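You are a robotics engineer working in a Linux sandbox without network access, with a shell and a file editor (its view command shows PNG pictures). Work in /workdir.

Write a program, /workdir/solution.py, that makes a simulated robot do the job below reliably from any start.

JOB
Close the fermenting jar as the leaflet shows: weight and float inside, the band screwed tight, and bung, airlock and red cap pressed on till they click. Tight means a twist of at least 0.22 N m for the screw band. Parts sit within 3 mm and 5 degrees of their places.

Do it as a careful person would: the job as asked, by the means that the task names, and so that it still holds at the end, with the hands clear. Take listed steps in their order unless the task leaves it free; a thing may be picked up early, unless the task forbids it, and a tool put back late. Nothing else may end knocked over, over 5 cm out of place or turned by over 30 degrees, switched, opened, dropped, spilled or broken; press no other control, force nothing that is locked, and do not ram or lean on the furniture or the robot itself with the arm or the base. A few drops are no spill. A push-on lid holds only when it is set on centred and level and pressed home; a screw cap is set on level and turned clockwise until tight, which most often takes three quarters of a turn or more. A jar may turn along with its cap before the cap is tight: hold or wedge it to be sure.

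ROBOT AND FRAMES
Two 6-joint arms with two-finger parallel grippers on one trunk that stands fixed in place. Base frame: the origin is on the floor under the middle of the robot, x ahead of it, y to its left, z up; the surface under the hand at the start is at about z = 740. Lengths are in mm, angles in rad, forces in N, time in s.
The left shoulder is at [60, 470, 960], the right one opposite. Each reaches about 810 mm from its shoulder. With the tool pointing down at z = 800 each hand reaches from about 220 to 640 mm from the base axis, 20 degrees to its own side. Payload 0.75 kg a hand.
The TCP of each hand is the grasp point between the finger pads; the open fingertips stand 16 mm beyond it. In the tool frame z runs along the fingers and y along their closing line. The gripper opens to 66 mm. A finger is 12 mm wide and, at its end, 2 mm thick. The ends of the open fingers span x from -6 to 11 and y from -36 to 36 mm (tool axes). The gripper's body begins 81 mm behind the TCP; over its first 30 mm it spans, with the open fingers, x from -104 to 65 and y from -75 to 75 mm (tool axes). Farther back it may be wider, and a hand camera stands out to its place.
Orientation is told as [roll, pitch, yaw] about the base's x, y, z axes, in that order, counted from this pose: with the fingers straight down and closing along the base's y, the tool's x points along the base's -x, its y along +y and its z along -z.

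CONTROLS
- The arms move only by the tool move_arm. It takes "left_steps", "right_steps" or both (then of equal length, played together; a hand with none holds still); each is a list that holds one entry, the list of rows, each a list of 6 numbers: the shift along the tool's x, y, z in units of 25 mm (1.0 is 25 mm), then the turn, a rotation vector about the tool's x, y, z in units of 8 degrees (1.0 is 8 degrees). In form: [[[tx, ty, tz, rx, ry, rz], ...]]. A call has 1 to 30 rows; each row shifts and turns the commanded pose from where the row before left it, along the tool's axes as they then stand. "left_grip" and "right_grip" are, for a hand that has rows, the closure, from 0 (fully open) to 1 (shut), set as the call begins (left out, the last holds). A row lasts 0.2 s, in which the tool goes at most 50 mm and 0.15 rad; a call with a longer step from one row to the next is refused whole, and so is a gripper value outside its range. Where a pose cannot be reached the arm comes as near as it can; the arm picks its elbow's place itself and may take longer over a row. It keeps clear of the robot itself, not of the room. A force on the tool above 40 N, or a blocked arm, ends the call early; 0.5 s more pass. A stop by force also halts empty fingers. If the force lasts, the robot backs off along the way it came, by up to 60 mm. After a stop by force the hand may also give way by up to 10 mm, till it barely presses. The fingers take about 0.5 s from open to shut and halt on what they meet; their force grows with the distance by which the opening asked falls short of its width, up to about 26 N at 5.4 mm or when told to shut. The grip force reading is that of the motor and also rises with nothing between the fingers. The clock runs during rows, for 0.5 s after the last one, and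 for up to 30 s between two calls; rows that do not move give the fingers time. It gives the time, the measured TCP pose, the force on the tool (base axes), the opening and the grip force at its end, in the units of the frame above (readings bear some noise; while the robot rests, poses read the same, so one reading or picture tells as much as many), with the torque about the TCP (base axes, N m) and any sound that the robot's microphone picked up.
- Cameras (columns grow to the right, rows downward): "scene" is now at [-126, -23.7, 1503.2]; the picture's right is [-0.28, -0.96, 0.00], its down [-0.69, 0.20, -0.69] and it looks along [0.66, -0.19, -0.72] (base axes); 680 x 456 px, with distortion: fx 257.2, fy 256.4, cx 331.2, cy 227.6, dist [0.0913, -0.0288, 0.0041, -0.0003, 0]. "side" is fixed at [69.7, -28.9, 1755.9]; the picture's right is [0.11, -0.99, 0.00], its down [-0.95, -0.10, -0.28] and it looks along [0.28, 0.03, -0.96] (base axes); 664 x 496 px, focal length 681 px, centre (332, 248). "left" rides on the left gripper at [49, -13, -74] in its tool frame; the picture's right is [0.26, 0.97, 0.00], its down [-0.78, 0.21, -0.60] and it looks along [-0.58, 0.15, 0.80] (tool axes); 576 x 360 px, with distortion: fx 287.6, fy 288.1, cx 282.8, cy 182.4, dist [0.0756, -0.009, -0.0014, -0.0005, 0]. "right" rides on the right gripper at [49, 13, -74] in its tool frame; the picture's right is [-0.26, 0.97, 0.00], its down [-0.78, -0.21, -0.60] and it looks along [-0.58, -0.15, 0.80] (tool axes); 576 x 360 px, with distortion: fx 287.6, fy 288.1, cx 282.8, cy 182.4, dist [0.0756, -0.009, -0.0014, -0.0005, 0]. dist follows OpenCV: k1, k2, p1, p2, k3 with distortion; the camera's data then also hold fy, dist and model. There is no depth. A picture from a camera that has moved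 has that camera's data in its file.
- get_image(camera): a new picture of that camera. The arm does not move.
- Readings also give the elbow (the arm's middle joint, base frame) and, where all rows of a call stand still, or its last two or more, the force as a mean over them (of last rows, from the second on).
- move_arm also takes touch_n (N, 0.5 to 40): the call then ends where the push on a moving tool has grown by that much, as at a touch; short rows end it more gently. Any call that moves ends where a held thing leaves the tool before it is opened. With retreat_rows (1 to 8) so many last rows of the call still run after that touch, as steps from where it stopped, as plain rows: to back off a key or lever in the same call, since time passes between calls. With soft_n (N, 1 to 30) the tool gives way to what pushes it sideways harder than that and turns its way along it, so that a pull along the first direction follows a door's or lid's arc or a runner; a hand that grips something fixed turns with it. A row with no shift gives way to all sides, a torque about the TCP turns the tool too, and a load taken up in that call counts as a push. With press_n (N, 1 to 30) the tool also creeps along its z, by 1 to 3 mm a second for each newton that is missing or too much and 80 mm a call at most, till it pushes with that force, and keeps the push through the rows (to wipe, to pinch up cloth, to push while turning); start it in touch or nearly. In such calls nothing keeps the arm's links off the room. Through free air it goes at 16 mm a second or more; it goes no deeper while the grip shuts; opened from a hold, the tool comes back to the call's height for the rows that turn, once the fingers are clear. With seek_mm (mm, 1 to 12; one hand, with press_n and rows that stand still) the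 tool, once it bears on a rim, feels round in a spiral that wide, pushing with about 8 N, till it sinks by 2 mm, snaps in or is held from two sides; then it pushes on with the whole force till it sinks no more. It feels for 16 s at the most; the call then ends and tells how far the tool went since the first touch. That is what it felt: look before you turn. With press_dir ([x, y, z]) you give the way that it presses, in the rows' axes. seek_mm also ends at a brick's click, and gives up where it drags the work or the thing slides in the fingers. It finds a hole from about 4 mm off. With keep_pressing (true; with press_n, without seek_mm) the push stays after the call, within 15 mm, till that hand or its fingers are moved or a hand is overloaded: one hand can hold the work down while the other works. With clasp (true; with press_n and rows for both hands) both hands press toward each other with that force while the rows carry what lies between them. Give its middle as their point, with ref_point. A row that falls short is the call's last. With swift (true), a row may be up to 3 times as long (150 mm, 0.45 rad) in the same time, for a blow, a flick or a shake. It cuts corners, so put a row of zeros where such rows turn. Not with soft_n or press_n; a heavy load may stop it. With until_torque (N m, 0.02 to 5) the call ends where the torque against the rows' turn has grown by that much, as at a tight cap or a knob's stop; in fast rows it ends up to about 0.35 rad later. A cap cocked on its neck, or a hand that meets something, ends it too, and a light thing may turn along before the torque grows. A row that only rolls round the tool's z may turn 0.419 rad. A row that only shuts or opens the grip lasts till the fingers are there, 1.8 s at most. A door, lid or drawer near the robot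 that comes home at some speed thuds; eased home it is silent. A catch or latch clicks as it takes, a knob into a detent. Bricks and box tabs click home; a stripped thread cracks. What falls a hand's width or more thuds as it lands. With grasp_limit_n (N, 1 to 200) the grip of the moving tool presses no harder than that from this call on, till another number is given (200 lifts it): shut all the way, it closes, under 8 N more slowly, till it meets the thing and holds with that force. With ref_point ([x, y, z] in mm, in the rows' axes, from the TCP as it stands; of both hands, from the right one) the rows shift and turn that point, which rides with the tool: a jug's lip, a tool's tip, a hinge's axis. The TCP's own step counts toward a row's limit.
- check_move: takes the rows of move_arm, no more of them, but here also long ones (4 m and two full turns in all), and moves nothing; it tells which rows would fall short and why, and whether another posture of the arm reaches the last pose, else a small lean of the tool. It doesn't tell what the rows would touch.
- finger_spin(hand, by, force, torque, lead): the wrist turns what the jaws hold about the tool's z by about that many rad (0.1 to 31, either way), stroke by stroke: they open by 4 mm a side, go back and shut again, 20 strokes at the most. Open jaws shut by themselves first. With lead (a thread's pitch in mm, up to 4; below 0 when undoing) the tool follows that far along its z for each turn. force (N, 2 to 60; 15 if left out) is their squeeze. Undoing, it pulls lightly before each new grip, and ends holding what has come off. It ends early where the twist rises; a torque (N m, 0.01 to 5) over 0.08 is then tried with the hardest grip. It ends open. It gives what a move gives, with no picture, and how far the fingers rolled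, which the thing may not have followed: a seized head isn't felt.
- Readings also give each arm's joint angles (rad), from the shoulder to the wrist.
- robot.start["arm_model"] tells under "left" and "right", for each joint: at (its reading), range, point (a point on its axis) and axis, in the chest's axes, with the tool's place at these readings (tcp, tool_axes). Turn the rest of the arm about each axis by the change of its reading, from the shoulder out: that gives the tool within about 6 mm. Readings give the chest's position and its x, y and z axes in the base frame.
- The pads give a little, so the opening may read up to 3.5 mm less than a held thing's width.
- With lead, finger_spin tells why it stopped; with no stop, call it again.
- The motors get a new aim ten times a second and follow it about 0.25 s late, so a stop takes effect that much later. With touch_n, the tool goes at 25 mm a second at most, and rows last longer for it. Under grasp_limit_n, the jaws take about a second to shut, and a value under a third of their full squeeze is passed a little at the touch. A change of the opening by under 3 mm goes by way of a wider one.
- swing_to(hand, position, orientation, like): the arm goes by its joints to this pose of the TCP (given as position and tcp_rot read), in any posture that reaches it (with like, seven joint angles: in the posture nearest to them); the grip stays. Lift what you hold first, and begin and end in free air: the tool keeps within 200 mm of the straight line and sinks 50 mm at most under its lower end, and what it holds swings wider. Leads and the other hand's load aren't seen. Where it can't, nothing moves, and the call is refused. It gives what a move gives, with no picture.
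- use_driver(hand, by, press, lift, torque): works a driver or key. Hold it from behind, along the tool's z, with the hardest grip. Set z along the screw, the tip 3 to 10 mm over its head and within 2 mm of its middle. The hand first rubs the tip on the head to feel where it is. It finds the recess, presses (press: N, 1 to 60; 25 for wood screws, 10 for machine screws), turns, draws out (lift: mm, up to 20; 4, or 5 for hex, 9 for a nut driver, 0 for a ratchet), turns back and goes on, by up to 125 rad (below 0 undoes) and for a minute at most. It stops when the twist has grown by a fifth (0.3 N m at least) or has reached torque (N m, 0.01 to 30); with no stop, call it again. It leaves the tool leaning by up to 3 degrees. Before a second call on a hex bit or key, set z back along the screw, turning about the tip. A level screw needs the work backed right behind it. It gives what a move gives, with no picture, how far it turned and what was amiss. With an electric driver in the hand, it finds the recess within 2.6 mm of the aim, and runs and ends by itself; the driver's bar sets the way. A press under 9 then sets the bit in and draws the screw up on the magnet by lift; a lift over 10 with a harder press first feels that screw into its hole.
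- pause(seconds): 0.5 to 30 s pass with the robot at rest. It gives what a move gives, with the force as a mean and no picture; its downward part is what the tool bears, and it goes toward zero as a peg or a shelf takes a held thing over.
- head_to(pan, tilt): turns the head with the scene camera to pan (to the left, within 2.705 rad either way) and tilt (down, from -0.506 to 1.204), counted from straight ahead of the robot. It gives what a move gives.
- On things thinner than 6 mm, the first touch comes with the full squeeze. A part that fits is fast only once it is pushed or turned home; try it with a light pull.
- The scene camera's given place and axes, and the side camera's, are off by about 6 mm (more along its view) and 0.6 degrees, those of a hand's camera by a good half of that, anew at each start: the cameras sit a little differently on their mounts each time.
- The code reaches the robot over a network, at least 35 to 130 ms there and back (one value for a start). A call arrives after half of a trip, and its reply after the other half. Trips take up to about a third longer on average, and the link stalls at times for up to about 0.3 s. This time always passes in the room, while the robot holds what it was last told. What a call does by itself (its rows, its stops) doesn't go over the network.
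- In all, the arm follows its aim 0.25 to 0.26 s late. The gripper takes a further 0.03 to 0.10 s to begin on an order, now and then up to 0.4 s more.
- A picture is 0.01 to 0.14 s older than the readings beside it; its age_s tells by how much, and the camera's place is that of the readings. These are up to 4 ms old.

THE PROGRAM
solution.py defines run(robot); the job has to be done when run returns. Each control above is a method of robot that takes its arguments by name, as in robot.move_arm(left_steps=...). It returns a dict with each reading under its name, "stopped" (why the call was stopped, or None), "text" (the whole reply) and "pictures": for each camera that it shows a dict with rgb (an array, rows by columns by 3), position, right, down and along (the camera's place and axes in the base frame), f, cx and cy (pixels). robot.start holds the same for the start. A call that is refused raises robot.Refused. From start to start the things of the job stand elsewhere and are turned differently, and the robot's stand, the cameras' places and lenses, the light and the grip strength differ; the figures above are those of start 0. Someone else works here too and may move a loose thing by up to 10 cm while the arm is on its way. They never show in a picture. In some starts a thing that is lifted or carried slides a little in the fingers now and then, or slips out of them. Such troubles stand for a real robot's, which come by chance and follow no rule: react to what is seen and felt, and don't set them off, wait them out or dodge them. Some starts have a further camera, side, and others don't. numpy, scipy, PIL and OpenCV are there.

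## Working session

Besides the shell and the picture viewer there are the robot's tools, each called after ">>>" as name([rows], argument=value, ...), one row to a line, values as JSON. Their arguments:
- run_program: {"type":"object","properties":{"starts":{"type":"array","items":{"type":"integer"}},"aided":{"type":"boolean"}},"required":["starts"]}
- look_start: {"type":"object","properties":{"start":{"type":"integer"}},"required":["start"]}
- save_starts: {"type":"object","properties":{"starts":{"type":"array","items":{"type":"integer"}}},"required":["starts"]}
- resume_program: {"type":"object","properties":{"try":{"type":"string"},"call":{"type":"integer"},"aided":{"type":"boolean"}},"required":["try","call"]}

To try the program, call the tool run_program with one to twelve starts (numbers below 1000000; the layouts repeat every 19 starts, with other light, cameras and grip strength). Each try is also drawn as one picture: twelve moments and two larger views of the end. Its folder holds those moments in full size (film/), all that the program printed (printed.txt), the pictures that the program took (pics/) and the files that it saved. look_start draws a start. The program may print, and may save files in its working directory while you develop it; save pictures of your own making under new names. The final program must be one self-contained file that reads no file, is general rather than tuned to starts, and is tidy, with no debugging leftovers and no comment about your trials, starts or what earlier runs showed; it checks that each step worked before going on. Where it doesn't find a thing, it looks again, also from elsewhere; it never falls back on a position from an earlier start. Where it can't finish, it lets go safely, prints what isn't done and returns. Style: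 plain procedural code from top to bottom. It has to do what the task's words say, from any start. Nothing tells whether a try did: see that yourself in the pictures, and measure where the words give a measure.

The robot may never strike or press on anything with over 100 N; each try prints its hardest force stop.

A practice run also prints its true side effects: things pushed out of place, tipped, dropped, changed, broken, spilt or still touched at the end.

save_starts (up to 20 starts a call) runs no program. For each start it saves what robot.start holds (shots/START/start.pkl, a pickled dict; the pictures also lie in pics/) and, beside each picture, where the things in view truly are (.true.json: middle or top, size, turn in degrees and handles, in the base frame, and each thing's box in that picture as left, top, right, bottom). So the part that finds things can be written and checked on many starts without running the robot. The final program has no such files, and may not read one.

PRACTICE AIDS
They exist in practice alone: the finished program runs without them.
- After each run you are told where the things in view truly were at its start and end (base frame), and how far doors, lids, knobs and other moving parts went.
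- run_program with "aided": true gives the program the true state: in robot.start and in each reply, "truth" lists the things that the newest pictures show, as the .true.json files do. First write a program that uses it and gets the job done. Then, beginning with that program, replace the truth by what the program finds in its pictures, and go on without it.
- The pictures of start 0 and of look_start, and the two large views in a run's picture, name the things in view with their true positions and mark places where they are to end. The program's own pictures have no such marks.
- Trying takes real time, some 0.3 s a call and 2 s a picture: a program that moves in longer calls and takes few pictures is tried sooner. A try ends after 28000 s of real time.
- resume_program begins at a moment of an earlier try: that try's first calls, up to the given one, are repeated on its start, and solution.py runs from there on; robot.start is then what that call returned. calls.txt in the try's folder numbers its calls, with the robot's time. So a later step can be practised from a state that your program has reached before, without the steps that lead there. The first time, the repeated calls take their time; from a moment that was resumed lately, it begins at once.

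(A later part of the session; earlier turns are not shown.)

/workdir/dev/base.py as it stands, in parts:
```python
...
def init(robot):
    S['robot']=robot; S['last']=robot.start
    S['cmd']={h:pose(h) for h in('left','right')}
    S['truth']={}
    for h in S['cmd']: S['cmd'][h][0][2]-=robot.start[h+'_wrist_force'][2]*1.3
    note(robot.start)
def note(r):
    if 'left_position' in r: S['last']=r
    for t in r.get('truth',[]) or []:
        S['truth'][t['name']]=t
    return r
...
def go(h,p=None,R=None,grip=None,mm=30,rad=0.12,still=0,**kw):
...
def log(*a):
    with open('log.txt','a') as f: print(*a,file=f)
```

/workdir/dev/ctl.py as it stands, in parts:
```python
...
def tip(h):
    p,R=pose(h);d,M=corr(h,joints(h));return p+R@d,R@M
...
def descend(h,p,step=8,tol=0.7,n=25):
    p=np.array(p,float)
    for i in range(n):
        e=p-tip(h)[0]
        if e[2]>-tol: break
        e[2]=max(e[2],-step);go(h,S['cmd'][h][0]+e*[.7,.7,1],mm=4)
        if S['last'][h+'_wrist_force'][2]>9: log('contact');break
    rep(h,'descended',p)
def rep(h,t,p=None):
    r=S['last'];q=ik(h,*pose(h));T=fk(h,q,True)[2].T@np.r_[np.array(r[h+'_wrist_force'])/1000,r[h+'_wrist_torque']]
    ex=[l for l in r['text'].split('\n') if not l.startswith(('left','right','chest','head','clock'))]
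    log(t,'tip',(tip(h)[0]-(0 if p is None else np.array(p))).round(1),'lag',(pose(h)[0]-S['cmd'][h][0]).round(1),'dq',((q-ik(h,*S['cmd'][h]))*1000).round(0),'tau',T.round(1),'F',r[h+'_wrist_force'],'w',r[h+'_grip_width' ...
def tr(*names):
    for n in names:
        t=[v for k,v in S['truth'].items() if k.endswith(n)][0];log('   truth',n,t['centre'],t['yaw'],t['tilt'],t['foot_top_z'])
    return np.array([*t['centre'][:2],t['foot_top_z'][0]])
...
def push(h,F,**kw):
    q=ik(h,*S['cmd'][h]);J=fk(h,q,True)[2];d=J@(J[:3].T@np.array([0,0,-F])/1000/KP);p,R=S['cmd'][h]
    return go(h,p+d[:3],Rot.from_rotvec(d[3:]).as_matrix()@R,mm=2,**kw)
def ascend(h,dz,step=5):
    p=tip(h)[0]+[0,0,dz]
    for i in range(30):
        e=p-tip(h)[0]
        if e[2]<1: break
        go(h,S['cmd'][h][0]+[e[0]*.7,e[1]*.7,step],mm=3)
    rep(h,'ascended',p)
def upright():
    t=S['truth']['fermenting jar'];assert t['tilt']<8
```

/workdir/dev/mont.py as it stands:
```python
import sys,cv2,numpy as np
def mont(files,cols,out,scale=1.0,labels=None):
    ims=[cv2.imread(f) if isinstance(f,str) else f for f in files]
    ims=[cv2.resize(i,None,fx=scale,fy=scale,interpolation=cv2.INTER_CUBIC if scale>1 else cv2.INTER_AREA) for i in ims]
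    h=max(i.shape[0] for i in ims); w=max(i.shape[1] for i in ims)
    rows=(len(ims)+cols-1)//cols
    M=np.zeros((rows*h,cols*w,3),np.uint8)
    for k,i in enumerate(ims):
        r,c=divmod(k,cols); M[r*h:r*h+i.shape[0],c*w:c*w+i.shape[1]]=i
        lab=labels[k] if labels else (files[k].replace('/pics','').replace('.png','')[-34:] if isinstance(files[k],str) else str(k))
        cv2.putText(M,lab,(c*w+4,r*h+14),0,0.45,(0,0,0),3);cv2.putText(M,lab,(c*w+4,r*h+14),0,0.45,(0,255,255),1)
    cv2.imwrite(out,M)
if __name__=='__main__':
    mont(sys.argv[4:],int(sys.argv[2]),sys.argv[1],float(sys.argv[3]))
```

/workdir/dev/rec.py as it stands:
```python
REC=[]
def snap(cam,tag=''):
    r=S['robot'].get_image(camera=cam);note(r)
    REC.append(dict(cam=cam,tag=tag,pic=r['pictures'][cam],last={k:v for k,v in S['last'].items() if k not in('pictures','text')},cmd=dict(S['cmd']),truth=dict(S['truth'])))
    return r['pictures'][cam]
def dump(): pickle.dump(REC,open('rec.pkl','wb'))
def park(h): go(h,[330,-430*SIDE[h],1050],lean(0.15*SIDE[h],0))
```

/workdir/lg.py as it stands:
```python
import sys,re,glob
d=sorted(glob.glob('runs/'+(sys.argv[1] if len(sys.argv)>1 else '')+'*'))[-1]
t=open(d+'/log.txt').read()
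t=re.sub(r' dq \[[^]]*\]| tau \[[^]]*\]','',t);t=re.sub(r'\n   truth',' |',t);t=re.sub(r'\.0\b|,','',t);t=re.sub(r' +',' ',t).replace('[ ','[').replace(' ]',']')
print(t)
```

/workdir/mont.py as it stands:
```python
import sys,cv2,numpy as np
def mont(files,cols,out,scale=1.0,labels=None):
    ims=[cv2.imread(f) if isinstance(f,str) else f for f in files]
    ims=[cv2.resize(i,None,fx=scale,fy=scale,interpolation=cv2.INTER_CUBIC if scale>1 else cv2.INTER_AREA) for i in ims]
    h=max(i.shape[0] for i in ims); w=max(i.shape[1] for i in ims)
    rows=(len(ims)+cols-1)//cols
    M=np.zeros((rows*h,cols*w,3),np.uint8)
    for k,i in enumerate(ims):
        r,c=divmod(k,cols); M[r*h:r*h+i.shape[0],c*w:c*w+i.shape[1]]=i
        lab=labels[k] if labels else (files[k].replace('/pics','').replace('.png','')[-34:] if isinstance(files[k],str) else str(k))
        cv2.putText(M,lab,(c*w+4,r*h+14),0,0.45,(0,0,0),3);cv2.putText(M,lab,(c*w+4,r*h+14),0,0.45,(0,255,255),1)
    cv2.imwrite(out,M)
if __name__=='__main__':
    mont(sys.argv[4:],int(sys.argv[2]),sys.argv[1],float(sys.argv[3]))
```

```bash
cd /workdir && python3 lg.py | cut -c1-230
```

```text
 truth jar [324 108 807] 146 0 [740 875] | bung [288 -264 752] 42 0 [740 764]
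descended tip [-0.5 0.2 0.5] lag [1.5 5.6 4.9] F [0.6 2.3 4.3] w 40 0 | bung [288 -264 752] 42 0 [740 764]
descended tip [-1.8 -1.8 -1.] lag [-0.9 1.3 2.7] F [-3.8 -2.5 4.6] w 40 0.1 | bung [288 -264 752] 42 0 [740 764]
grip tip [-1. -1.8 14.1] lag [0. 1.3 2.8] F [-2.8 -3.1 3.1] w 22.8 25.7 | bung [289 -265 753] 42 1 [741 765] | bung [287 -264 791] 42 1 [778 803]
lift tip [284.5 -264. 792.] lag [-3.4 0.2 -3.] F [-1.1 -0.3 -8.7] w 22.8 25.9 | lid [324 108 878] 54 0 [869 887]
descended tip [-0.1 -0.2 -0.2] lag [2.4 -0.2 2.1] F [3.9 7.2 3.7] w 22.8 25.8 | bung [324 109 918] 65 1 [905 930]
descended tip [-0.4 0.5 -2.2] lag [1.8 1. 1.8] F [3.4 6.7 2.5] w 22.8 25.5 | bung [324 109 909] 65 1 [897 921]
descended tip [-0.5 -0.2 -2.4] lag [1.3 0.6 -0.6] F [3.4 8.8 2.7] w 22.8 26.1 | bung [323 108 904] 65 1 [891 916]
 low tip [322.7 105.8 900.3] lag [1. 0.3 -0.4] F [4.9 9.5 1.6] w 22.8 26.2 | bung [323 107 901] 65 1 [889 913] | jar [324 108 807] 146 0 [740 875]
 low tip [323.2 106.4 900.5] lag [1.4 0.8 2.3] F [3.3 5.9 3.3] w 22.8 26 | bung [323 108 901] 65 1 [889 914] | jar [324 108 807] 146 0 [740 875]
 low tip [323.4 106.5 898.7] lag [1.6 0.9 3.] F [3.9 6.4 3.2] w 22.8 26.1 | bung [323 108 900] 65 1 [887 912] | jar [324 108 807] 146 0 [740 875]
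 low tip [323.4 106.5 896.8] lag [1.7 1. 3.6] F [3 5.3 4] w 22.8 26.5 | bung [323 108 898] 65 1 [885 910] | jar [324 108 807] 146 0 [740 875]
 low tip [323.3 106.3 894.7] lag [1.7 1. 4.] F [1.8 5.5 3.3] w 22.8 25.9 | bung [323 108 896] 65 1 [883 908] | jar [324 108 807] 146 0 [740 875]
 low tip [323.4 106.2 892.6] lag [1.9 0.9 4.4] F [2.2 5.2 2.5] w 22.8 26.2 | bung [323 108 893] 65 1 [881 906] | jar [324 108 807] 146 0 [740 875]
 low tip [323.3 106.3 890.8] lag [1.8 1. 5.1] F [1.5 3.6 3.6] w 22.8 26.1 | bung [323 108 892] 65 1 [879 904] | jar [324 108 807] 146 0 [740 875]
 low tip [323.5 106.2 889.7] lag [2.1 1. 6.5] F [0.7 3.7 4.1] w 22.8 26.5 | bung [323 108 891] 65 1 [878 903] | jar [324 108 807] 146 0 [740 875]
 low tip [323.4 106.2 888.] lag [2.1 1. 7.3] F [0.3 1.4 4.4] w 22.8 26.2 | bung [323 108 889] 65 1 [877 901] | jar [324 108 807] 146 0 [740 875]
 low tip [323.6 106.7 887.3] lag [2.4 1.5 8.6] F [1.6 3 6] w 22.8 25.7 | bung [324 109 888] 65 1 [876 900] | jar [324 108 807] 146 0 [740 875]
 low tip [323.8 106.8 886.2] lag [2.7 1.7 8.8] F [2.4 5.9 7.1] w 22.8 26.3 heard: snap | bung [324 108 887] 65 0 [875 899] | jar [324 109 808] 146 0 [740 875] | jar [324 109 808] 146 0 [740 875] | bung [324 108 887] 65 0 [875 899]
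open tip [323.3 106.1 886.5] lag [-0.3 -0.5 1.3] F [0.5 -0.2 -0.1] w 35.8 0.1
ascended tip [0.1 0.8 3.7] lag [-0.2 -0.7 -10.] F [0.6 0.2 -3.2] w 35.8 0.1 | jar [324 108 807] 146 0 [740 875] | bung [324 108 887] 65 0 [875 899] | jar [324 108 807] 146 0 [740 875] | airlock [438 141 778] -114 0 [740 816]
descended tip [-0.4 0.1 -0.6] lag [2.1 -6.8 9.7] F [2 -1.6 3.3] w 50 0.1 | airlock [438 141 778] -114 0 [740 816]
descended tip [0.2 0.2 0.4] lag [3.8 -7.2 10.5] F [1.5 -0.8 3.9] w 50 0.1 | airlock [438 141 778] -114 0 [740 816]
grip tip [-0. -0.3 62.1] lag [3.6 -7.6 10.2] F [-1.5 0.7 4.8] w 30.8 25.8 | airlock [438 141 778] -114 1 [740 816] | airlock [436 140 809] -113 2 [771 848]
lift tip [436.2 140. 833.2] lag [-1.5 -1.2 -8.6] F [1.6 -0.7 -6.7] w 30.8 25.7 | bung [324 108 887] 65 0 [875 899]
descended tip [0.4 -0.2 0.2] lag [0.1 -2. 2.8] F [4.6 -7.8 2.1] w 30.8 25.7 | airlock [325 108 952] -126 1 [914 991]
descended tip [0.8 0.1 0.1] lag [1.4 -1.9 5.4] F [4 -4.9 2.9] w 30.8 25.3 | airlock [325 108 945] -126 1 [906 983]
descended tip [-0. 0.4 -1.3] lag [1.7 -1.8 5.8] F [4 -3.4 3.8] w 30.8 25.9 | airlock [323 108 939] -126 1 [900 977]
 low tip [322.6 108.2 960.7] lag [1.1 -1.8 6.3] F [2.8 -4.4 2.8] w 30.8 25.7 | airlock [323 108 936] -126 1 [898 975] | jar [324 108 807] 146 0 [740 875]
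 low tip [323.1 107.6 960.1] lag [1.4 -2.4 8.2] F [2.3 -1.9 4.1] w 30.8 26.3 | airlock [324 107 936] -126 1 [897 975] | jar [324 108 807] 146 0 [740 875]
 low tip [322.8 108.3 957.1] lag [1.1 -2. 7.7] F [3.2 -3.1 3.5] w 30.8 26.2 | airlock [323 108 933] -126 1 [895 972] | jar [324 108 807] 146 0 [740 875]
 low tip [322.6 108.2 955.5] lag [0.8 -2. 8.6] F [-0.1 -1.5 3.9] w 30.8 26 | airlock [323 108 932] -126 1 [893 970] | jar [324 108 807] 146 0 [740 875]
 low tip [322.5 108.3 954.2] lag [0.6 -2. 9.8] F [0.9 -1.7 3.9] w 30.8 25.5 | airlock [323 108 930] -126 2 [891 969] | jar [324 108 807] 146 0 [740 875]
 low tip [322.5 108.5 951.8] lag [0.3 -1.7 9.9] F [1.5 -0.7 3.8] w 30.8 26.1 | airlock [323 108 928] -126 2 [889 966] | jar [324 108 807] 146 0 [740 875]
 low tip [323.1 107.7 950.] lag [0.8 -2.4 10.6] F [-0.8 -0.1 5.3] w 30.8 25.6 heard: snap | airlock [323 108 926] -127 1 [887 964] | jar [324 108 808] 146 0 [740 875]
 low tip [323.4 106.9 949.1] lag [0.9 -3.3 12.2] F [1.1 -0.8 8.4] w 30.8 25.7 heard: pop | airlock [323 107 925] -127 1 [887 964] | jar [324 108 807] 146 0 [740 875]
 low tip [323.9 106.4 949.] lag [2.1 -4.7 15.5] F [3.9 -4.5 13.6] w 30.6 25.6 | airlock [324 107 925] -127 1 [887 964] | jar [324 108 807] 146 0 [740 875]
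 low tip [324.3 106.3 949.2] lag [3.1 -5.7 18.9] F [2.6 -2.8 16.2] w 30.6 26.2 | airlock [324 107 925] -127 1 [887 964] | jar [324 108 807] 146 0 [740 875]
 low tip [324.5 106.6 949.1] lag [4. -6.3 22.1] F [0.7 1.6 15.3] w 30.6 25.4 | airlock [324 107 925] -127 1 [887 964] | jar [324 108 807] 146 0 [740 875]
 low tip [324.6 106.6 949.] lag [4.8 -7.2 25.3] F [1.3 -0.3 20.3] w 30.6 25.3 | airlock [324 107 925] -127 1 [887 964] | jar [324 108 807] 146 0 [740 875]
 low tip [324.7 106.9 948.9] lag [5.5 -7.8 28.4] F [0.2 1.5 20.8] w 30.6 25.6 | airlock [324 107 925] -127 1 [887 963] | jar [324 108 807] 146 0 [740 875]
 low tip [325.1 107.3 948.7] lag [6.6 -8.5 31.5] F [0.5 -0.6 24.8] w 30.6 26.3 | airlock [324 107 925] -128 0 [887 963] | jar [324 108 807] 146 0 [740 875]
 low tip [325.1 107.4 948.4] lag [7.3 -9.3 34.3] F [2.6 -2.6 28.1] w 30.6 25.9 | airlock [324 107 925] -128 0 [887 963] | jar [324 108 807] 146 0 [740 875] | jar [324 108 807] 146 0 [740 875] | airlock [324 107 925] -128 0 [887 96
open tip [325.2 107.8 952.9] lag [0.5 -0.6 5.6] F [-1.3 3.5 -0.3] w 45.6 0.1
ascended tip [0.3 0.2 -0.1] lag [-1.5 -0.5 -4.5] F [-0.5 0.5 -5.4] w 45.6 0.1 | jar [324 108 807] 146 0 [740 875] | airlock [324 108 927] -127 0 [889 965] | jar [324 108 807] 146 0 [740 875] | float [285 -85 779] -90 0 [758 799]
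descended tip [0.7 -0.7 -0.2] lag [1.4 2.4 6.5] F [0.1 1.4 4.4] w 39.8 0 | float [285 -85 779] -90 0 [758 799]
descended tip [0.3 -0.2 -0.3] lag [2.9 1.9 6.7] F [1.6 1.3 3.8] w 39.8 0.1 | float [285 -85 779] -90 0 [758 799]
grip tip [0.5 -0.3 29.5] lag [3. 1.9 6.5] F [0.8 -0.7 6.5] w 23 25.9 | float [286 -85 779] -90 1 [758 800] | float [282 -89 812] -89 2 [791 833]
lift tip [281.9 -88.9 820.4] lag [-2.9 -3.5 -7.4] F [-0.9 -0.5 -7.7] w 23 25.5 | airlock [324 108 927] -127 0 [889 965]
descended tip [-0.5 0.4 0.3] lag [-1.9 -10.6 1.6] F [-1.7 -1.9 2.9] w 22.8 26.1 | float [324 110 1004] -81 0 [983 1024]
descended tip [1.3 4.7 -11.9] lag [-0.6 -6.3 -10.4] F [6.2 16.4 1.9] w 22.8 26.5 | float [325 111 984] -81 1 [963 1005]
descended tip [1. 3. -6.9] lag [-0.6 -6.3 -10.4] F [6.2 16.4 1.9] w 22.8 26.5 | float [325 111 984] -81 1 [963 1005]
 low tip [324.8 111.1 991.] lag [-0.7 -6.4 -8.] F [9.3 20.7 5.7] w 22.8 25.8 | float [325 112 984] -81 0 [963 1004] | jar [324 108 807] 146 0 [740 875]
 low tip [324.9 111.3 990.8] lag [-0.6 -6.3 -5.7] F [8.4 20.4 7.6] w 22.8 25.8 | float [325 112 984] -81 0 [963 1004] | jar [324 108 807] 146 0 [740 875]
 low tip [324.5 110.5 990.5] lag [-1. -7. 0.3] F [8.6 17.1 9.1] w 22.8 26 | float [324 111 983] -81 1 [962 1004] | jar [324 108 807] 146 0 [740 875] | jar [324 108 807] 146 0 [740 875] | float [324 111 983] -81 1 [962 1004]
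open tip [323.2 103.5 984.3] lag [-1.2 -6.9 -5.2] F [1.8 5.1 0.6] w 31.8 0.2
ascended tip [0.2 0.3 1.5] lag [-2.1 -8.2 1.3] F [-4.2 -7.9 -1.5] w 31.8 0.1 | jar [324 108 807] 146 0 [740 875] | float [324 106 938] -114 0 [918 959] | cap [290 -198 764] -90 0 [758 770]
descended tip [1.2 -7.3 -5.9] lag [0.2 -6.5 -22.8] F [0.6 2 3.6] w 53.8 0 | cap [290 -198 764] -90 0 [758 770]
descended tip [-0.6 -2. -0.2] lag [-3.3 -10.6 -25.6] F [-3.6 -5.3 6.3] w 53.8 0.1 | cap [290 -198 764] -90 0 [758 770]
grip tip [-0.3 -1. 3.9] lag [-3. -9.6 -25.5] F [-2.1 -3.1 3.1] w 36.4 25.8 | cap [289 -196 765] -90 0 [759 771] | cap [289 -203 775] -90 0 [769 782]
lift tip [288.1 -204.7 772.2] lag [-2.9 -5.8 -29.6] F [4.2 4.5 -7.8] w 36.4 25.9 | airlock [324 108 927] -124 0 [889 965]
descended tip [-0.2 -12.7 -8.6] lag [-0.5 -12.6 -28.2] F [-6.9 -16.4 -4] w 36.4 25.8 | cap [324 97 981] -75 0 [975 987]
```

```bash
cd /workdir && cat > callno.py <<'E'
import sys,pickle,re,glob
d=glob.glob('runs/'+sys.argv[1]+'*')[0]
R=pickle.load(open(d+'/rec.pkl','rb'));C=[l.split()[0] for l in open(d+'/calls.txt') if 'get_image' in l][-len(R):]
print([(c,r['tag']) for c,r in zip(C,R) if re.search(sys.argv[2],r['tag'])])
E
python3 callno.py 016 'own|done'; python3 - <<'E'
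import pickle,cv2
from mont import mont
R=pickle.load(open('runs/016_start0/rec.pkl','rb'))
for r in R:
    if r['tag'].split(' ')[0] in('airlock','float') and r['tag'].split(' ')[1] in('low','in','done','obs'): print(r['tag'],r['truth']['rubber bung']['foot_top_z'],r['truth']['rubber bung']['centre'][2],r['truth']['airlock']['foot_top_z'],end=' | ')
S=[r for r in R if r['tag'] in('bung at','bung done','airlock at','airlock done','float done')]+[[r for r in R if r['tag']==t][-1] for t in('bung own','bung obs','airlock own','airlock obs')]
mont([r['pic']['rgb'][::-1,::-1,::-1].copy() for r in S],3,'v/a.png',1,[r['tag']+' '+r['cam'] for r in S])
E
```

```text
[('382', 'bung own'), ('386', 'bung own'), ('389', 'bung own'), ('425', 'bung done'), ('426', 'bung done'), ('460', 'airlock own'), ('464', 'airlock own'), ('468', 'airlock own'), ('511', 'airlock done'), ('512', 'airlock done'), ('540', 'float own'), ('543', 'float own'), ('545', 'float own'), ('561', 'float done'), ('562', 'float done'), ('579', 'cap own')]
airlock obs [875.0, 899.0] 887.0 [914.0, 991.0] | airlock obs [875.0, 899.0] 887.0 [906.0, 984.0] | airlock obs [875.0, 899.0] 887.0 [900.0, 977.0] | airlock low [875.0, 899.0] 887.0 [898.0, 975.0] | airlock low [875.0, 899.0] 887.0 [897.0, 975.0] | airlock low [875.0, 899.0] 887.0 [895.0, 972.0] | airlock low [875.0, 899.0] 887.0 [893.0, 970.0] | airlock low [875.0, 899.0] 887.0 [891.0, 969.0] | airlock low [875.0, 899.0] 887.0 [889.0, 966.0] | airlock low [875.0, 899.0] 887.0 [887.0, 964.0] | airlock low [875.0, 899.0] 887.0 [887.0, 964.0] | airlock low [875.0, 899.0] 887.0 [887.0, 964.0] | airlock low [875.0, 899.0] 887.0 [887.0, 964.0] | airlock low [875.0, 899.0] 887.0 [887.0, 964.0] | airlock low [875.0, 899.0] 887.0 [887.0, 964.0] | airlock low [875.0, 899.0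] 887.0 [887.0, 963.0] | airlock low [875.0, 899.0] 887.0 [887.0, 963.0] | airlock low [875.0, 899.0] 887.0 [887.0, 963.0] | airlock in [875.0, 899.0] 887.0 [887.0, 963.0] | airlock done [876.0, 900.0] 888.0 [889.0, 965.0] | airlock done [876.0, 900.0] 888.0 [889.0, 965.0] | float obs [876.0, 900.0] 888.0 [889.0, 965.0] | float obs [875.0, 899.0] 887.0 [887.0, 963.0] | float obs [875.0, 899.0] 887.0 [887.0, 963.0] | float low [875.0, 899.0] 887.0 [887.0, 963.0] | float low [875.0, 899.0] 887.0 [887.0, 963.0] | float low [875.0, 899.0] 887.0 [887.0, 963.0] | float in [875.0, 899.0] 887.0 [887.0, 963.0] | float done [876.0, 900.0] 888.0 [889.0, 965.0] | float done [876.0, 900.0] 888.0 [889.0, 965.0] | 
```

View /workdir/v/a.png

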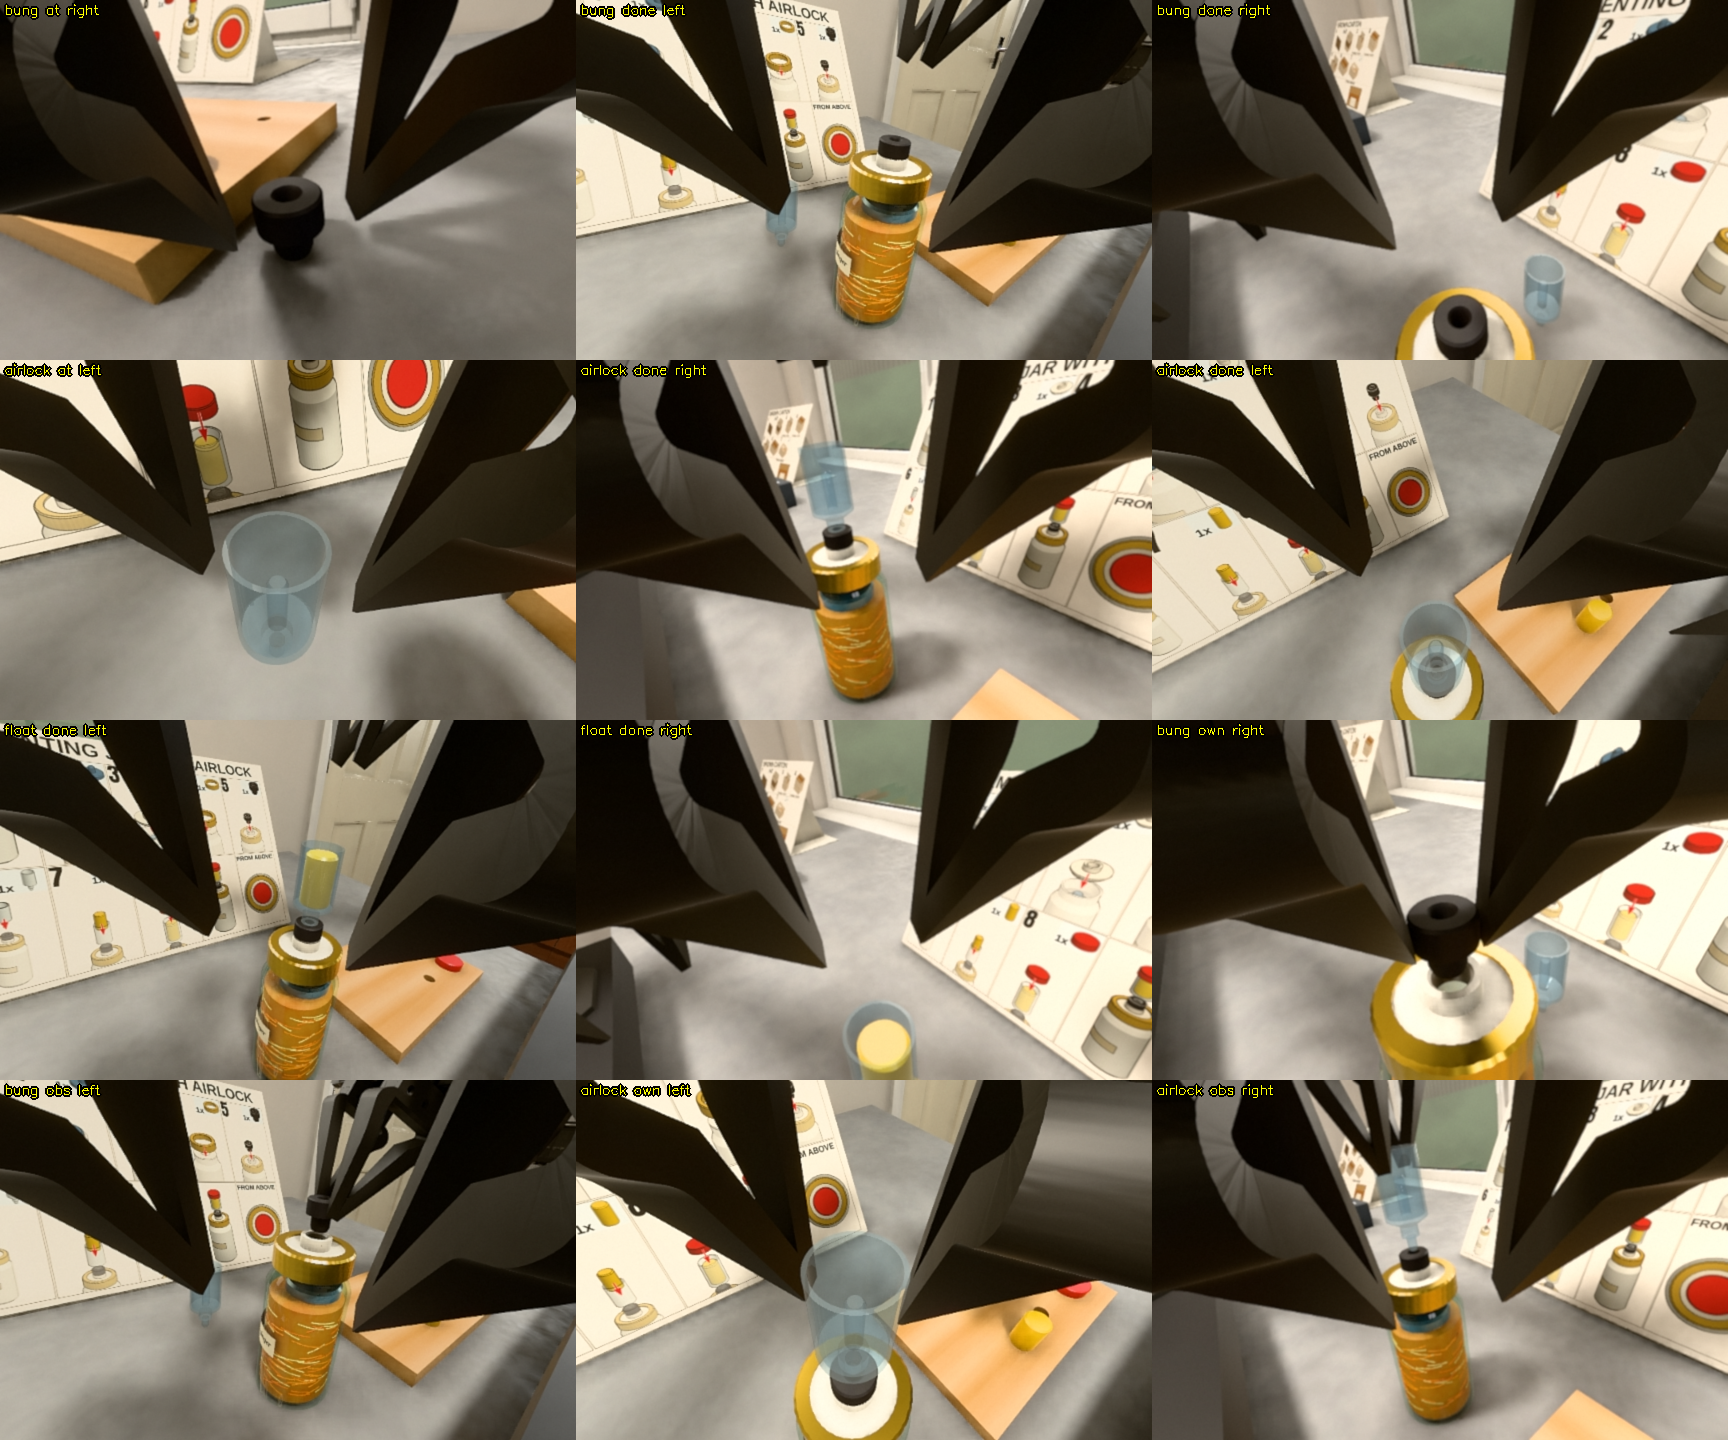

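```bash
cd /workdir && sed -i "s/^    if 'left_position' in r: S\['last'\]=r/&\n    if 'heard' in r.get('text',''): log('   >>>',r.get('heard'),[l for l in r['text'].split('\\\\n') if 'heard' in l])/" dev/base.py && cat > dev/e11.py <<'E'
def st(h,o,t): rep(h,t);snap(o,t);tr('airlock','bung','jar');upright()
def run(robot):
  try:
    init(robot);h,o='left','right';S['R',h]=tip(h)[1]
    for i in range(30):
        r=go(h,S['cmd'][h][0]-[0,0,3 if i<3 else 1],mm=1);st(h,o,'low')
        if 'heard' in r['text']: break
    go(h,grip=1-46/66,still=3);st(h,o,'open');ascend(h,22);go(h,grip=1-26/66,still=3);st(h,o,'up');p=tr('airlock');descend(h,p+[0,0,76],step=3);st(h,o,'top')
    for i in range(6): push(h,3);st(h,o,'press')
    push(h,-18);st(h,o,'unload');ascend(h,8);go(h,grip=1-46/66,still=3);descend(h,p+[0,0,62],step=4);go(h,grip=1.,still=3);st(h,o,'grip')
    for i in range(9): push(h,-2);st(h,o,'pull')
    for i in range(12): push(h,2.5);st(h,o,'press')
  finally:
    dump()
E
cat dev/base.py dev/kin.py dev/rec.py dev/ctl.py dev/e11.py > solution.py
```

```text
(no output)
```

>>> resume_program(try="016_start0", call=468, aided=true)

```text
start 0: the program ran to its end; ended at 519 s after 113 calls; force stops 0; side effects: fj lock is still touched; picture: runs/017_start0/film.png
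truly, at the start (base frame, mm): fermenting jar middle [335.0, 107.0, 807.0], turned -3.0 degrees; pickling weight middle [290.0, -25.0, 771.0], turned -90.0 degrees; airlock lid middle [370.0, -25.0, 767.0], turned -90.0 degrees; airlock float middle [285.0, -85.0, 779.0], turned -90.0 degrees; screw band middle [365.0, -110.0, 767.0], turned -90.0 degrees; rubber bung middle [288.0, -264.0, 752.0], turned 42.0 degrees; airlock middle [438.0, 141.0, 778.0], turned -114.0 degrees; airlock cap middle [290.0, -198.0, 764.0], turned -90.0 degrees; airlock parts board middle [330.0, -110.0, 749.0], turned -90.0 degrees; fermenting jar leaflet middle [638.0, 130.0, 873.0], turned -93.0 degrees
truly, at the end (base frame, mm): fermenting jar middle [324.0, 108.0, 807.0], turned 146.0 degrees; pickling weight middle [321.0, 105.0, 852.0], turned 60.0 degrees; airlock lid middle [324.0, 108.0, 878.0], turned 54.0 degrees; airlock float middle [285.0, -85.0, 779.0], turned -90.0 degrees; screw band middle [324.0, 108.0, 871.0], turned -24.0 degrees; rubber bung middle [324.0, 107.0, 887.0], turned 65.0 degrees; airlock middle [324.0, 107.0, 925.0], turned -127.0 degrees; airlock cap middle [290.0, -198.0, 764.0], turned -90.0 degrees; airlock parts board middle [330.0, -110.0, 749.0], turned -90.0 degrees; fermenting jar leaflet middle [638.0, 130.0, 873.0], turned -93.0 degrees
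```

```bash
cd /workdir && python3 lg.py | sed 's/lag \[[^]]*\] //; s/ \[740 875\]//' | cut -c1-230
```

```text
low tip [323. 108.3 960.1] F [3.3 -4.2 2.9] w 30.8 26.6 | airlock [323 108 936] -126 2 [898 975] | bung [324 108 887] 65 0 [875 899] | jar [324 108 807] 146 0
low tip [322.9 107.7 958.6] F [2 -3 3.7] w 30.8 26.1 | airlock [323 108 934] -126 2 [896 973] | bung [324 108 887] 65 0 [875 899] | jar [324 108 807] 146 0
low tip [322.3 107.8 956.3] F [-0.3 1 3.8] w 30.8 25.8 | airlock [323 108 932] -126 2 [894 971] | bung [324 108 887] 65 0 [875 899] | jar [324 108 807] 146 0
low tip [322.4 107.6 956.1] F [1.8 -0.2 5.3] w 30.8 25.7 | airlock [323 108 932] -126 2 [893 971] | bung [324 108 887] 65 0 [875 899] | jar [324 108 808] 146 0
low tip [322.5 108. 954.4] F [1.2 -0.8 4.2] w 30.8 26.2 | airlock [323 108 930] -126 2 [891 969] | bung [324 108 887] 65 0 [875 899] | jar [324 108 807] 146 0
low tip [322.5 108. 954.2] F [0 1 4.7] w 30.8 25.6 | airlock [323 108 930] -126 2 [891 969] | bung [324 108 887] 65 0 [875 899] | jar [324 108 807] 146 0
low tip [322.3 107.8 953.7] F [0.8 0.5 6] w 30.8 25.8 | airlock [323 108 929] -126 2 [891 968] | bung [324 108 887] 65 0 [875 899] | jar [324 108 808] 146 0
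low tip [322.4 107.8 951.9] F [0 1.3 4.4] w 30.8 25.5 | airlock [323 108 928] -126 2 [889 966] | bung [324 108 887] 65 0 [875 899] | jar [324 108 808] 146 0
low tip [322.5 107.7 951.2] F [0.8 -0.2 4.9] w 30.8 26.5 | airlock [323 108 927] -126 2 [888 966] | bung [324 108 887] 65 0 [875 899] | jar [324 108 808] 146 0
low tip [322.5 107.7 950.8] F [0.1 -0.2 6.3] w 30.8 25.8 | airlock [323 108 927] -126 2 [888 965] | bung [324 108 887] 65 0 [875 899] | jar [324 108 808] 146 0
 >>> snap ['heard: snap']
low tip [322.6 107.1 950.1] F [-1 -0.4 6.2] w 30.8 25.9 heard: snap | airlock [323 107 926] -127 2 [887 964] | bung [324 108 887] 65 0 [875 899] | jar [324 108 808] 146 0
open tip [322.5 106.9 948.4] F [1.4 -1.4 3.5] w 45.6 0.1 | airlock [324 108 925] -127 0 [887 963] | bung [324 108 887] 65 0 [875 899] | jar [324 108 807] 146 0
ascended tip [-0.1 -0.1 2.1] F [-1.9 2.3 -4] w 45.6 0
up tip [322.1 106.3 972.8] F [0.5 -1.4 -3.5] w 25.6 0.1 | airlock [324 108 925] -127 0 [887 963] | bung [324 108 887] 65 0 [875 899] | jar [324 108 807] 146 0 | airlock [324 108 925] -127 0 [887 963]
 >>> pop ['heard: pop']
contact
descended tip [0.6 -0.1 1.1] F [4.8 -6.2 10.6] w 25.6 0.1
top tip [324.6 107.9 964.1] F [4.8 -6.2 10.6] w 25.6 0.1 | airlock [324 108 925] -127 0 [887 963] | bung [324 108 887] 65 0 [875 899] | jar [324 108 807] 146 0
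press tip [324.4 108.2 964.1] F [5.1 -6.8 12.4] w 25.6 0 | airlock [324 108 925] -127 0 [887 963] | bung [324 108 887] 65 0 [875 899] | jar [324 108 807] 146 0
press tip [324.4 108.2 964.1] F [1.3 -2.5 13.8] w 25.6 0.3 | airlock [324 108 925] -127 0 [887 963] | bung [324 108 887] 65 0 [875 899] | jar [324 108 807] 146 0
press tip [324.2 108. 964.3] F [3 -5.5 17.2] w 25.6 0.2 | airlock [324 108 925] -127 0 [887 963] | bung [324 108 887] 65 0 [875 899] | jar [324 108 807] 146 0
press tip [323.9 108.5 964.2] F [0.7 -2 18.2] w 25.6 0.1 | airlock [324 108 925] -127 1 [887 963] | bung [324 108 887] 65 0 [875 899] | jar [324 108 807] 146 0
press tip [323.7 108.9 964.1] F [-1 1.8 20.5] w 25.6 0.6 | airlock [324 108 925] -127 1 [887 963] | bung [324 108 887] 65 1 [875 899] | jar [324 108 807] 146 0
press tip [324. 108.7 964.1] F [-0.5 1.7 23.3] w 25.6 0.2 | airlock [324 108 925] -127 1 [887 963] | bung [324 108 887] 65 0 [875 899] | jar [324 108 807] 146 0
unload tip [323.7 108.8 964.4] F [-2.6 2.9 4.6] w 25.6 0.1 | airlock [324 108 925] -127 1 [887 963] | bung [324 108 887] 65 1 [875 899] | jar [324 108 807] 146 0
ascended tip [0.1 -0.4 1.3] F [-6 9.8 -3.1] w 25.6 0
descended tip [0.2 -0.2 -0.4] F [1.4 -0.9 3.6] w 45.6 0.1
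grip tip [324.3 107.7 948.4] F [2.5 -2 6.8] w 30.6 26 | airlock [324 108 925] -127 0 [887 963] | bung [324 108 887] 65 0 [875 899] | jar [324 108 807] 146 0
pull tip [324.3 107.6 948.4] F [0.7 1.2 2.3] w 30.6 26 | airlock [324 108 925] -127 0 [887 963] | bung [324 108 887] 65 0 [875 899] | jar [324 108 807] 146 0
pull tip [324.4 107.3 948.5] F [3.9 -2.7 3.4] w 30.6 26.1 | airlock [324 107 925] -127 0 [887 963] | bung [324 107 887] 65 0 [875 899] | jar [324 108 808] 146 0
pull tip [324.4 107.4 948.5] F [-0.7 1.6 -0.8] w 30.6 26.1 | airlock [324 107 925] -127 0 [887 963] | bung [324 108 887] 65 0 [875 899] | jar [324 108 808] 146 0
pull tip [323.7 107.2 948.7] F [0.5 1.1 -2.1] w 30.6 26 | airlock [323 107 925] -127 0 [887 963] | bung [324 108 887] 65 0 [875 899] | jar [324 108 807] 146 0
pull tip [323.8 107.1 948.9] F [-0.9 2.7 -4.3] w 30.6 26 | airlock [323 107 926] -127 0 [887 964] | bung [324 107 887] 65 0 [875 899] | jar [324 108 807] 146 0
pull tip [324.1 106.8 949.9] F [3.4 -2.9 -1] w 30.6 26 | airlock [324 107 927] -127 0 [888 965] | bung [324 107 888] 65 0 [876 900] | jar [324 108 808] 146 0
pull tip [324.4 106.3 950.3] F [-1.1 2 -5] w 30.6 26.4 | airlock [324 106 927] -127 0 [889 965] | bung [324 106 889] 65 0 [877 901] | jar [324 108 808] 146 0 [740 876]
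pull tip [324.9 105.5 951.5] F [-1.4 0.7 -6.2] w 30.6 26.5 | airlock [325 106 928] -127 0 [890 967] | bung [325 106 890] 65 0 [878 902] | jar [324 107 808] 146 1 [740 876]
pull tip [325.8 104.6 953.3] F [0.7 -0.8 -6.2] w 30.6 26.4 | airlock [325 105 930] -127 1 [892 968] | bung [326 104 892] 65 1 [880 904] | jar [325 107 808] 146 2 [740 877]
press tip [325.9 104.4 953.6] F [5.1 -6.5 -0.7] w 30.6 26.3 | airlock [325 104 930] -127 1 [892 968] | bung [326 104 892] 65 1 [880 904] | jar [325 107 808] 146 2 [740 877]
press tip [325.7 104.4 953.7] F [1.6 -2.2 -1.8] w 30.6 25.9 | airlock [325 104 930] -126 1 [892 969] | bung [326 104 892] 65 1 [880 904] | jar [325 107 808] 146 2 [740 877]
press tip [325.6 104.4 953.8] F [1.3 -1.9 0] w 30.6 26.2 | airlock [325 104 930] -126 1 [892 969] | bung [326 104 892] 65 1 [880 904] | jar [324 107 808] 146 2 [740 877]
press tip [324.3 106.8 951.8] F [-1.4 3 -0.7] w 30.6 25.9 | airlock [324 107 928] -126 0 [890 966] | bung [324 107 890] 65 0 [878 902] | jar [324 108 808] 146 0
press tip [324.5 106.8 951.8] F [0.2 0.9 2.9] w 30.6 25.9 | airlock [324 107 928] -126 0 [890 966] | bung [324 107 890] 65 0 [878 902] | jar [324 108 808] 146 0
press tip [324.1 107.1 950.3] F [1.4 -1 3.7] w 30.6 26.1 | airlock [324 107 927] -127 0 [889 965] | bung [324 107 889] 65 0 [877 901] | jar [324 108 807] 146 0
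press tip [324.2 107.3 949.8] F [0 -0.1 5.4] w 30.6 26.2 | airlock [324 107 926] -127 0 [888 964] | bung [324 107 888] 65 0 [876 900] | jar [324 108 807] 146 0
press tip [324.2 107.3 948.7] F [0.8 0.3 8.3] w 30.6 25.7 | airlock [324 107 925] -127 0 [887 963] | bung [324 108 887] 65 0 [875 899] | jar [324 108 807] 146 0
press tip [324.2 107.3 948.6] F [-1.6 3.6 8.1] w 30.6 26.2 | airlock [323 107 925] -127 0 [887 963] | bung [324 107 887] 65 0 [875 899] | jar [324 108 807] 146 0
press tip [324.2 107.3 948.6] F [1.2 -0.7 14.5] w 30.6 25.9 | airlock [324 107 925] -127 0 [887 963] | bung [324 107 887] 65 0 [875 899] | jar [324 108 807] 146 0
press tip [324.3 107.1 948.6] F [2.1 -3.5 18] w 30.6 26.2 | airlock [324 107 925] -127 0 [887 963] | bung [324 107 887] 65 0 [875 899] | jar [324 108 807] 146 0
press tip [324.3 107.2 948.5] F [0.4 -0.2 18.7] w 30.6 25.8 | airlock [324 107 925] -127 0 [887 963] | bung [324 107 887] 65 0 [875 899] | jar [324 108 807] 146 0
```

```bash
cd /workdir && cat > dev/e11.py <<'E'
def st(h,o,t):
    snap(o,t);T=S['truth'];r=S['last']
    log(t,tip(h)[0].round(1),r[h+'_wrist_force'],*[(T[n]['foot_top_z'],T[n]['tilt']) for n in('airlock','rubber bung','airlock lid','screw band','fermenting jar')]);upright()
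def step(h,xy,dz): return go(h,S['cmd'][h][0]+(xy-tip(h)[0])*[.5,.5,0]+[0,0,dz],mm=1)
def run(robot):
  try:
    init(robot);h,o='left','right';S['R',h]=tip(h)[1];xy=tip(h)[0]
    for k in range(2):
        for i in range(40):
            r=step(h,xy,-3 if tip(h)[0][2]>955 else -1.2);st(h,o,'low')
            if r[h+'_wrist_force'][2]>(18 if k else 8) or (k==0 and 'heard' in r['text']): break
        if k: break
        for i in range(16):
            step(h,xy,2.5);st(h,o,'pull')
            if tip(h)[0][2]>960: break
  finally:
    dump()
E
cat dev/base.py dev/kin.py dev/rec.py dev/ctl.py dev/e11.py > solution.py
```

```text
(no output)
```

>>> resume_program(try="016_start0", call=468, aided=true)

```text
start 0: the program ran to its end; ended at 479 s after 50 calls; force stops 0; side effects: fj lock is still touched; picture: runs/018_start0/film.png
truly, at the start (base frame, mm): fermenting jar middle [335.0, 107.0, 807.0], turned -3.0 degrees; pickling weight middle [290.0, -25.0, 771.0], turned -90.0 degrees; airlock lid middle [370.0, -25.0, 767.0], turned -90.0 degrees; airlock float middle [285.0, -85.0, 779.0], turned -90.0 degrees; screw band middle [365.0, -110.0, 767.0], turned -90.0 degrees; rubber bung middle [288.0, -264.0, 752.0], turned 42.0 degrees; airlock middle [438.0, 141.0, 778.0], turned -114.0 degrees; airlock cap middle [290.0, -198.0, 764.0], turned -90.0 degrees; airlock parts board middle [330.0, -110.0, 749.0], turned -90.0 degrees; fermenting jar leaflet middle [638.0, 130.0, 873.0], turned -93.0 degrees
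truly, at the end (base frame, mm): fermenting jar middle [324.0, 108.0, 807.0], turned 146.0 degrees; pickling weight middle [321.0, 105.0, 852.0], turned 60.0 degrees; airlock lid middle [324.0, 108.0, 878.0], turned 54.0 degrees; airlock float middle [285.0, -85.0, 779.0], turned -90.0 degrees; screw band middle [324.0, 108.0, 871.0], turned -24.0 degrees; rubber bung middle [327.0, 107.0, 898.0], turned 64.0 degrees; airlock middle [325.0, 107.0, 937.0], turned -127.0 degrees; airlock cap middle [290.0, -198.0, 764.0], turned -90.0 degrees; airlock parts board middle [330.0, -110.0, 749.0], turned -90.0 degrees; fermenting jar leaflet middle [638.0, 130.0, 873.0], turned -93.0 degrees
```

```bash
cd /workdir && python3 lg.py | cut -c1-230
```

```text
low [322.8 108.2 960.4] [2.9 -3.3 3.8] ([897 975] 2) ([875 899] 0) ([869 887] 0) ([862 880] 0) ([740 875] 0)
low [322.9 107.7 958.4] [2.4 -3.1 4.2] ([896 973] 2) ([875 899] 0) ([869 887] 0) ([862 880] 0) ([740 875] 0)
low [322.7 107.5 957.] [0.8 -1.1 5] ([894 971] 2) ([875 899] 0) ([869 887] 0) ([862 880] 0) ([740 875] 0)
low [322.5 108.1 953.5] [1.6 -2.1 3.9] ([891 968] 2) ([875 899] 0) ([869 887] 0) ([862 880] 0) ([740 875] 0)
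low [322.9 107.9 952.9] [0 -1.7 4.7] ([890 967] 2) ([875 899] 0) ([869 887] 0) ([862 880] 0) ([740 875] 0)
low [322.9 107.9 952.1] [-0.7 -0.4 4.3] ([889 967] 2) ([875 899] 0) ([869 887] 0) ([862 880] 0) ([740 875] 0)
low [322.9 107.8 950.8] [-1.1 1.5 5.2] ([888 965] 2) ([875 899] 0) ([869 887] 0) ([862 880] 0) ([740 875] 0)
low [323. 107.6 950.5] [-1.5 1.7 4.9] ([888 965] 2) ([875 899] 0) ([869 887] 0) ([862 880] 0) ([740 875] 0)
 >>> snap pop ['heard: snap pop']
low [323.3 107.1 949.5] [-0.5 -1.5 8.2] ([887 964] 1) ([875 900] 1) ([869 887] 0) ([862 880] 0) ([740 875] 0)
pull [323.3 107.1 949.5] [0.5 -2.8 4.7] ([887 964] 1) ([875 899] 1) ([869 887] 0) ([862 880] 0) ([740 875] 0)
pull [323.3 107.3 949.5] [-1.3 -1 0.7] ([887 964] 1) ([875 900] 1) ([869 887] 0) ([862 880] 0) ([740 875] 0)
pull [322.9 108.4 949.4] [-3.1 3.2 -2.3] ([887 964] 1) ([875 900] 1) ([869 887] 0) ([862 880] 0) ([740 875] 0)
pull [322.5 110. 950.] [-4.6 4 -4.6] ([888 964] 1) ([875 900] 1) ([869 888] 1) ([862 881] 1) ([740 876] 1)
pull [323. 109.1 953.5] [-4.9 5.6 -4.9] ([891 968] 1) ([879 903] 1) ([869 887] 0) ([862 880] 0) ([740 875] 0)
pull [323.4 108.7 955.9] [-4.8 5.3 -4.3] ([893 970] 1) ([881 906] 1) ([869 887] 0) ([862 880] 0) ([740 875] 0)
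pull [323.9 108.5 958.5] [-5.9 6.7 -4.1] ([896 973] 1) ([884 908] 1) ([869 887] 0) ([862 880] 0) ([740 875] 0)
pull [323.5 109. 959.1] [-3.7 4.7 -5.4] ([897 973] 1) ([885 909] 1) ([869 887] 0) ([862 880] 0) ([740 875] 0)
pull [324.3 108.8 961.7] [-4.1 4.3 -4.6] ([899 976] 1) ([887 912] 1) ([869 887] 0) ([862 880] 0) ([740 875] 0)
low [324.9 108.2 962.] [0.5 -1.7 1.4] ([900 976] 1) ([887 912] 1) ([869 887] 0) ([862 880] 0) ([740 875] 0)
low [325.6 107. 961.7] [2.3 -3.4 4.8] ([899 976] 1) ([887 912] 1) ([869 887] 0) ([862 880] 0) ([740 875] 0)
low [326.1 107. 961.1] [5.5 -6.4 9.9] ([898 975] 1) ([886 911] 1) ([869 887] 0) ([862 880] 0) ([740 875] 0)
low [326.1 107.1 961.1] [5.5 -5.5 10.9] ([898 975] 1) ([886 911] 1) ([869 887] 0) ([862 880] 0) ([740 875] 0)
low [325.4 107.5 960.8] [5.1 -5 13.9] ([898 975] 2) ([886 911] 2) ([869 887] 0) ([862 880] 0) ([740 875] 0)
low [325.2 107.6 960.7] [3.6 -3.6 15.1] ([898 975] 2) ([886 911] 2) ([869 887] 0) ([862 880] 0) ([740 875] 0)
low [325.4 107.2 960.6] [2.9 -3.6 18.8] ([898 975] 2) ([886 911] 2) ([869 887] 0) ([862 880] 0) ([740 875] 0)
```

```bash
cd /workdir
cat > dev/e11.py <<'E'
def st(h,o,t):
    snap(o,t);T=S['truth'];r=S['last']
    log(t,tip(h)[0].round(1),r[h+'_wrist_force'],r.get(h+'_mean force'),*[(T[n]['foot_top_z'],T[n]['tilt']) for n in('rubber bung','airlock lid','fermenting jar')]);upright()
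def step(h,xy,dz): return go(h,S['cmd'][h][0]+(xy-tip(h)[0])*[.5,.5,0]+[0,0,dz],mm=1,still=2)
def run(robot):
  try:
    init(robot);h,o='right','left';S['R',h]=tip(h)[1];snap(o);p=tr('bung')
    go(h,grip=1-13/66,still=3);descend(h,p+[0,0,30]);xy=p
    for i in range(25):
        r=step(h,xy,-2.5);st(h,o,'low')
        if r[h+'_wrist_force'][2]>20: break
    ascend(h,6);go(h,grip=1-36/66,still=3);descend(h,p+[0,0,15],step=4);go(h,grip=1.,still=3);xy=tip(h)[0]
    for up in(3,5,8):
        for i in range(25):
            step(h,xy,2);st(h,o,'pull')
            T=S['truth']
            if T['rubber bung']['foot_top_z'][0]-T['airlock lid']['foot_top_z'][0]>=6+up or T['airlock lid']['foot_top_z'][0]>875: break
        for i in range(25):
            r=step(h,xy,-2);st(h,o,'low')
            if r[h+'_wrist_force'][2]>12: break
  finally:
    dump()
E
cat dev/base.py dev/kin.py dev/rec.py dev/ctl.py dev/e11.py > solution.py
```

```text
(no output)
```

>>> resume_program(try="016_start0", call=426, aided=true)

```text
start 0: the program ran to its end; ended at 613 s after 235 calls; force stops 0; side effects: fj bung is still touched; picture: runs/019_start0/film.png
truly, at the start (base frame, mm): fermenting jar middle [335.0, 107.0, 807.0], turned -3.0 degrees; pickling weight middle [290.0, -25.0, 771.0], turned -90.0 degrees; airlock lid middle [370.0, -25.0, 767.0], turned -90.0 degrees; airlock float middle [285.0, -85.0, 779.0], turned -90.0 degrees; screw band middle [365.0, -110.0, 767.0], turned -90.0 degrees; rubber bung middle [288.0, -264.0, 752.0], turned 42.0 degrees; airlock middle [438.0, 141.0, 778.0], turned -114.0 degrees; airlock cap middle [290.0, -198.0, 764.0], turned -90.0 degrees; airlock parts board middle [330.0, -110.0, 749.0], turned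 -90.0 degrees; fermenting jar leaflet middle [638.0, 130.0, 873.0], turned -93.0 degrees
truly, at the end (base frame, mm): fermenting jar middle [324.0, 110.0, 808.0], turned 145.0 degrees; pickling weight middle [322.0, 107.0, 852.0], turned 60.0 degrees; airlock lid middle [325.0, 111.0, 878.0], turned 53.0 degrees; airlock float middle [285.0, -85.0, 779.0], turned -90.0 degrees; screw band middle [324.0, 110.0, 871.0], turned -25.0 degrees; rubber bung middle [325.0, 111.0, 887.0], turned 43.0 degrees; airlock middle [438.0, 141.0, 778.0], turned -114.0 degrees; airlock cap middle [290.0, -198.0, 764.0], turned -90.0 degrees; airlock parts board middle [330.0, -110.0, 749.0], turned -90.0 degrees; fermenting jar leaflet middle [638.0, 130.0, 873.0], turned -93.0 degrees
```

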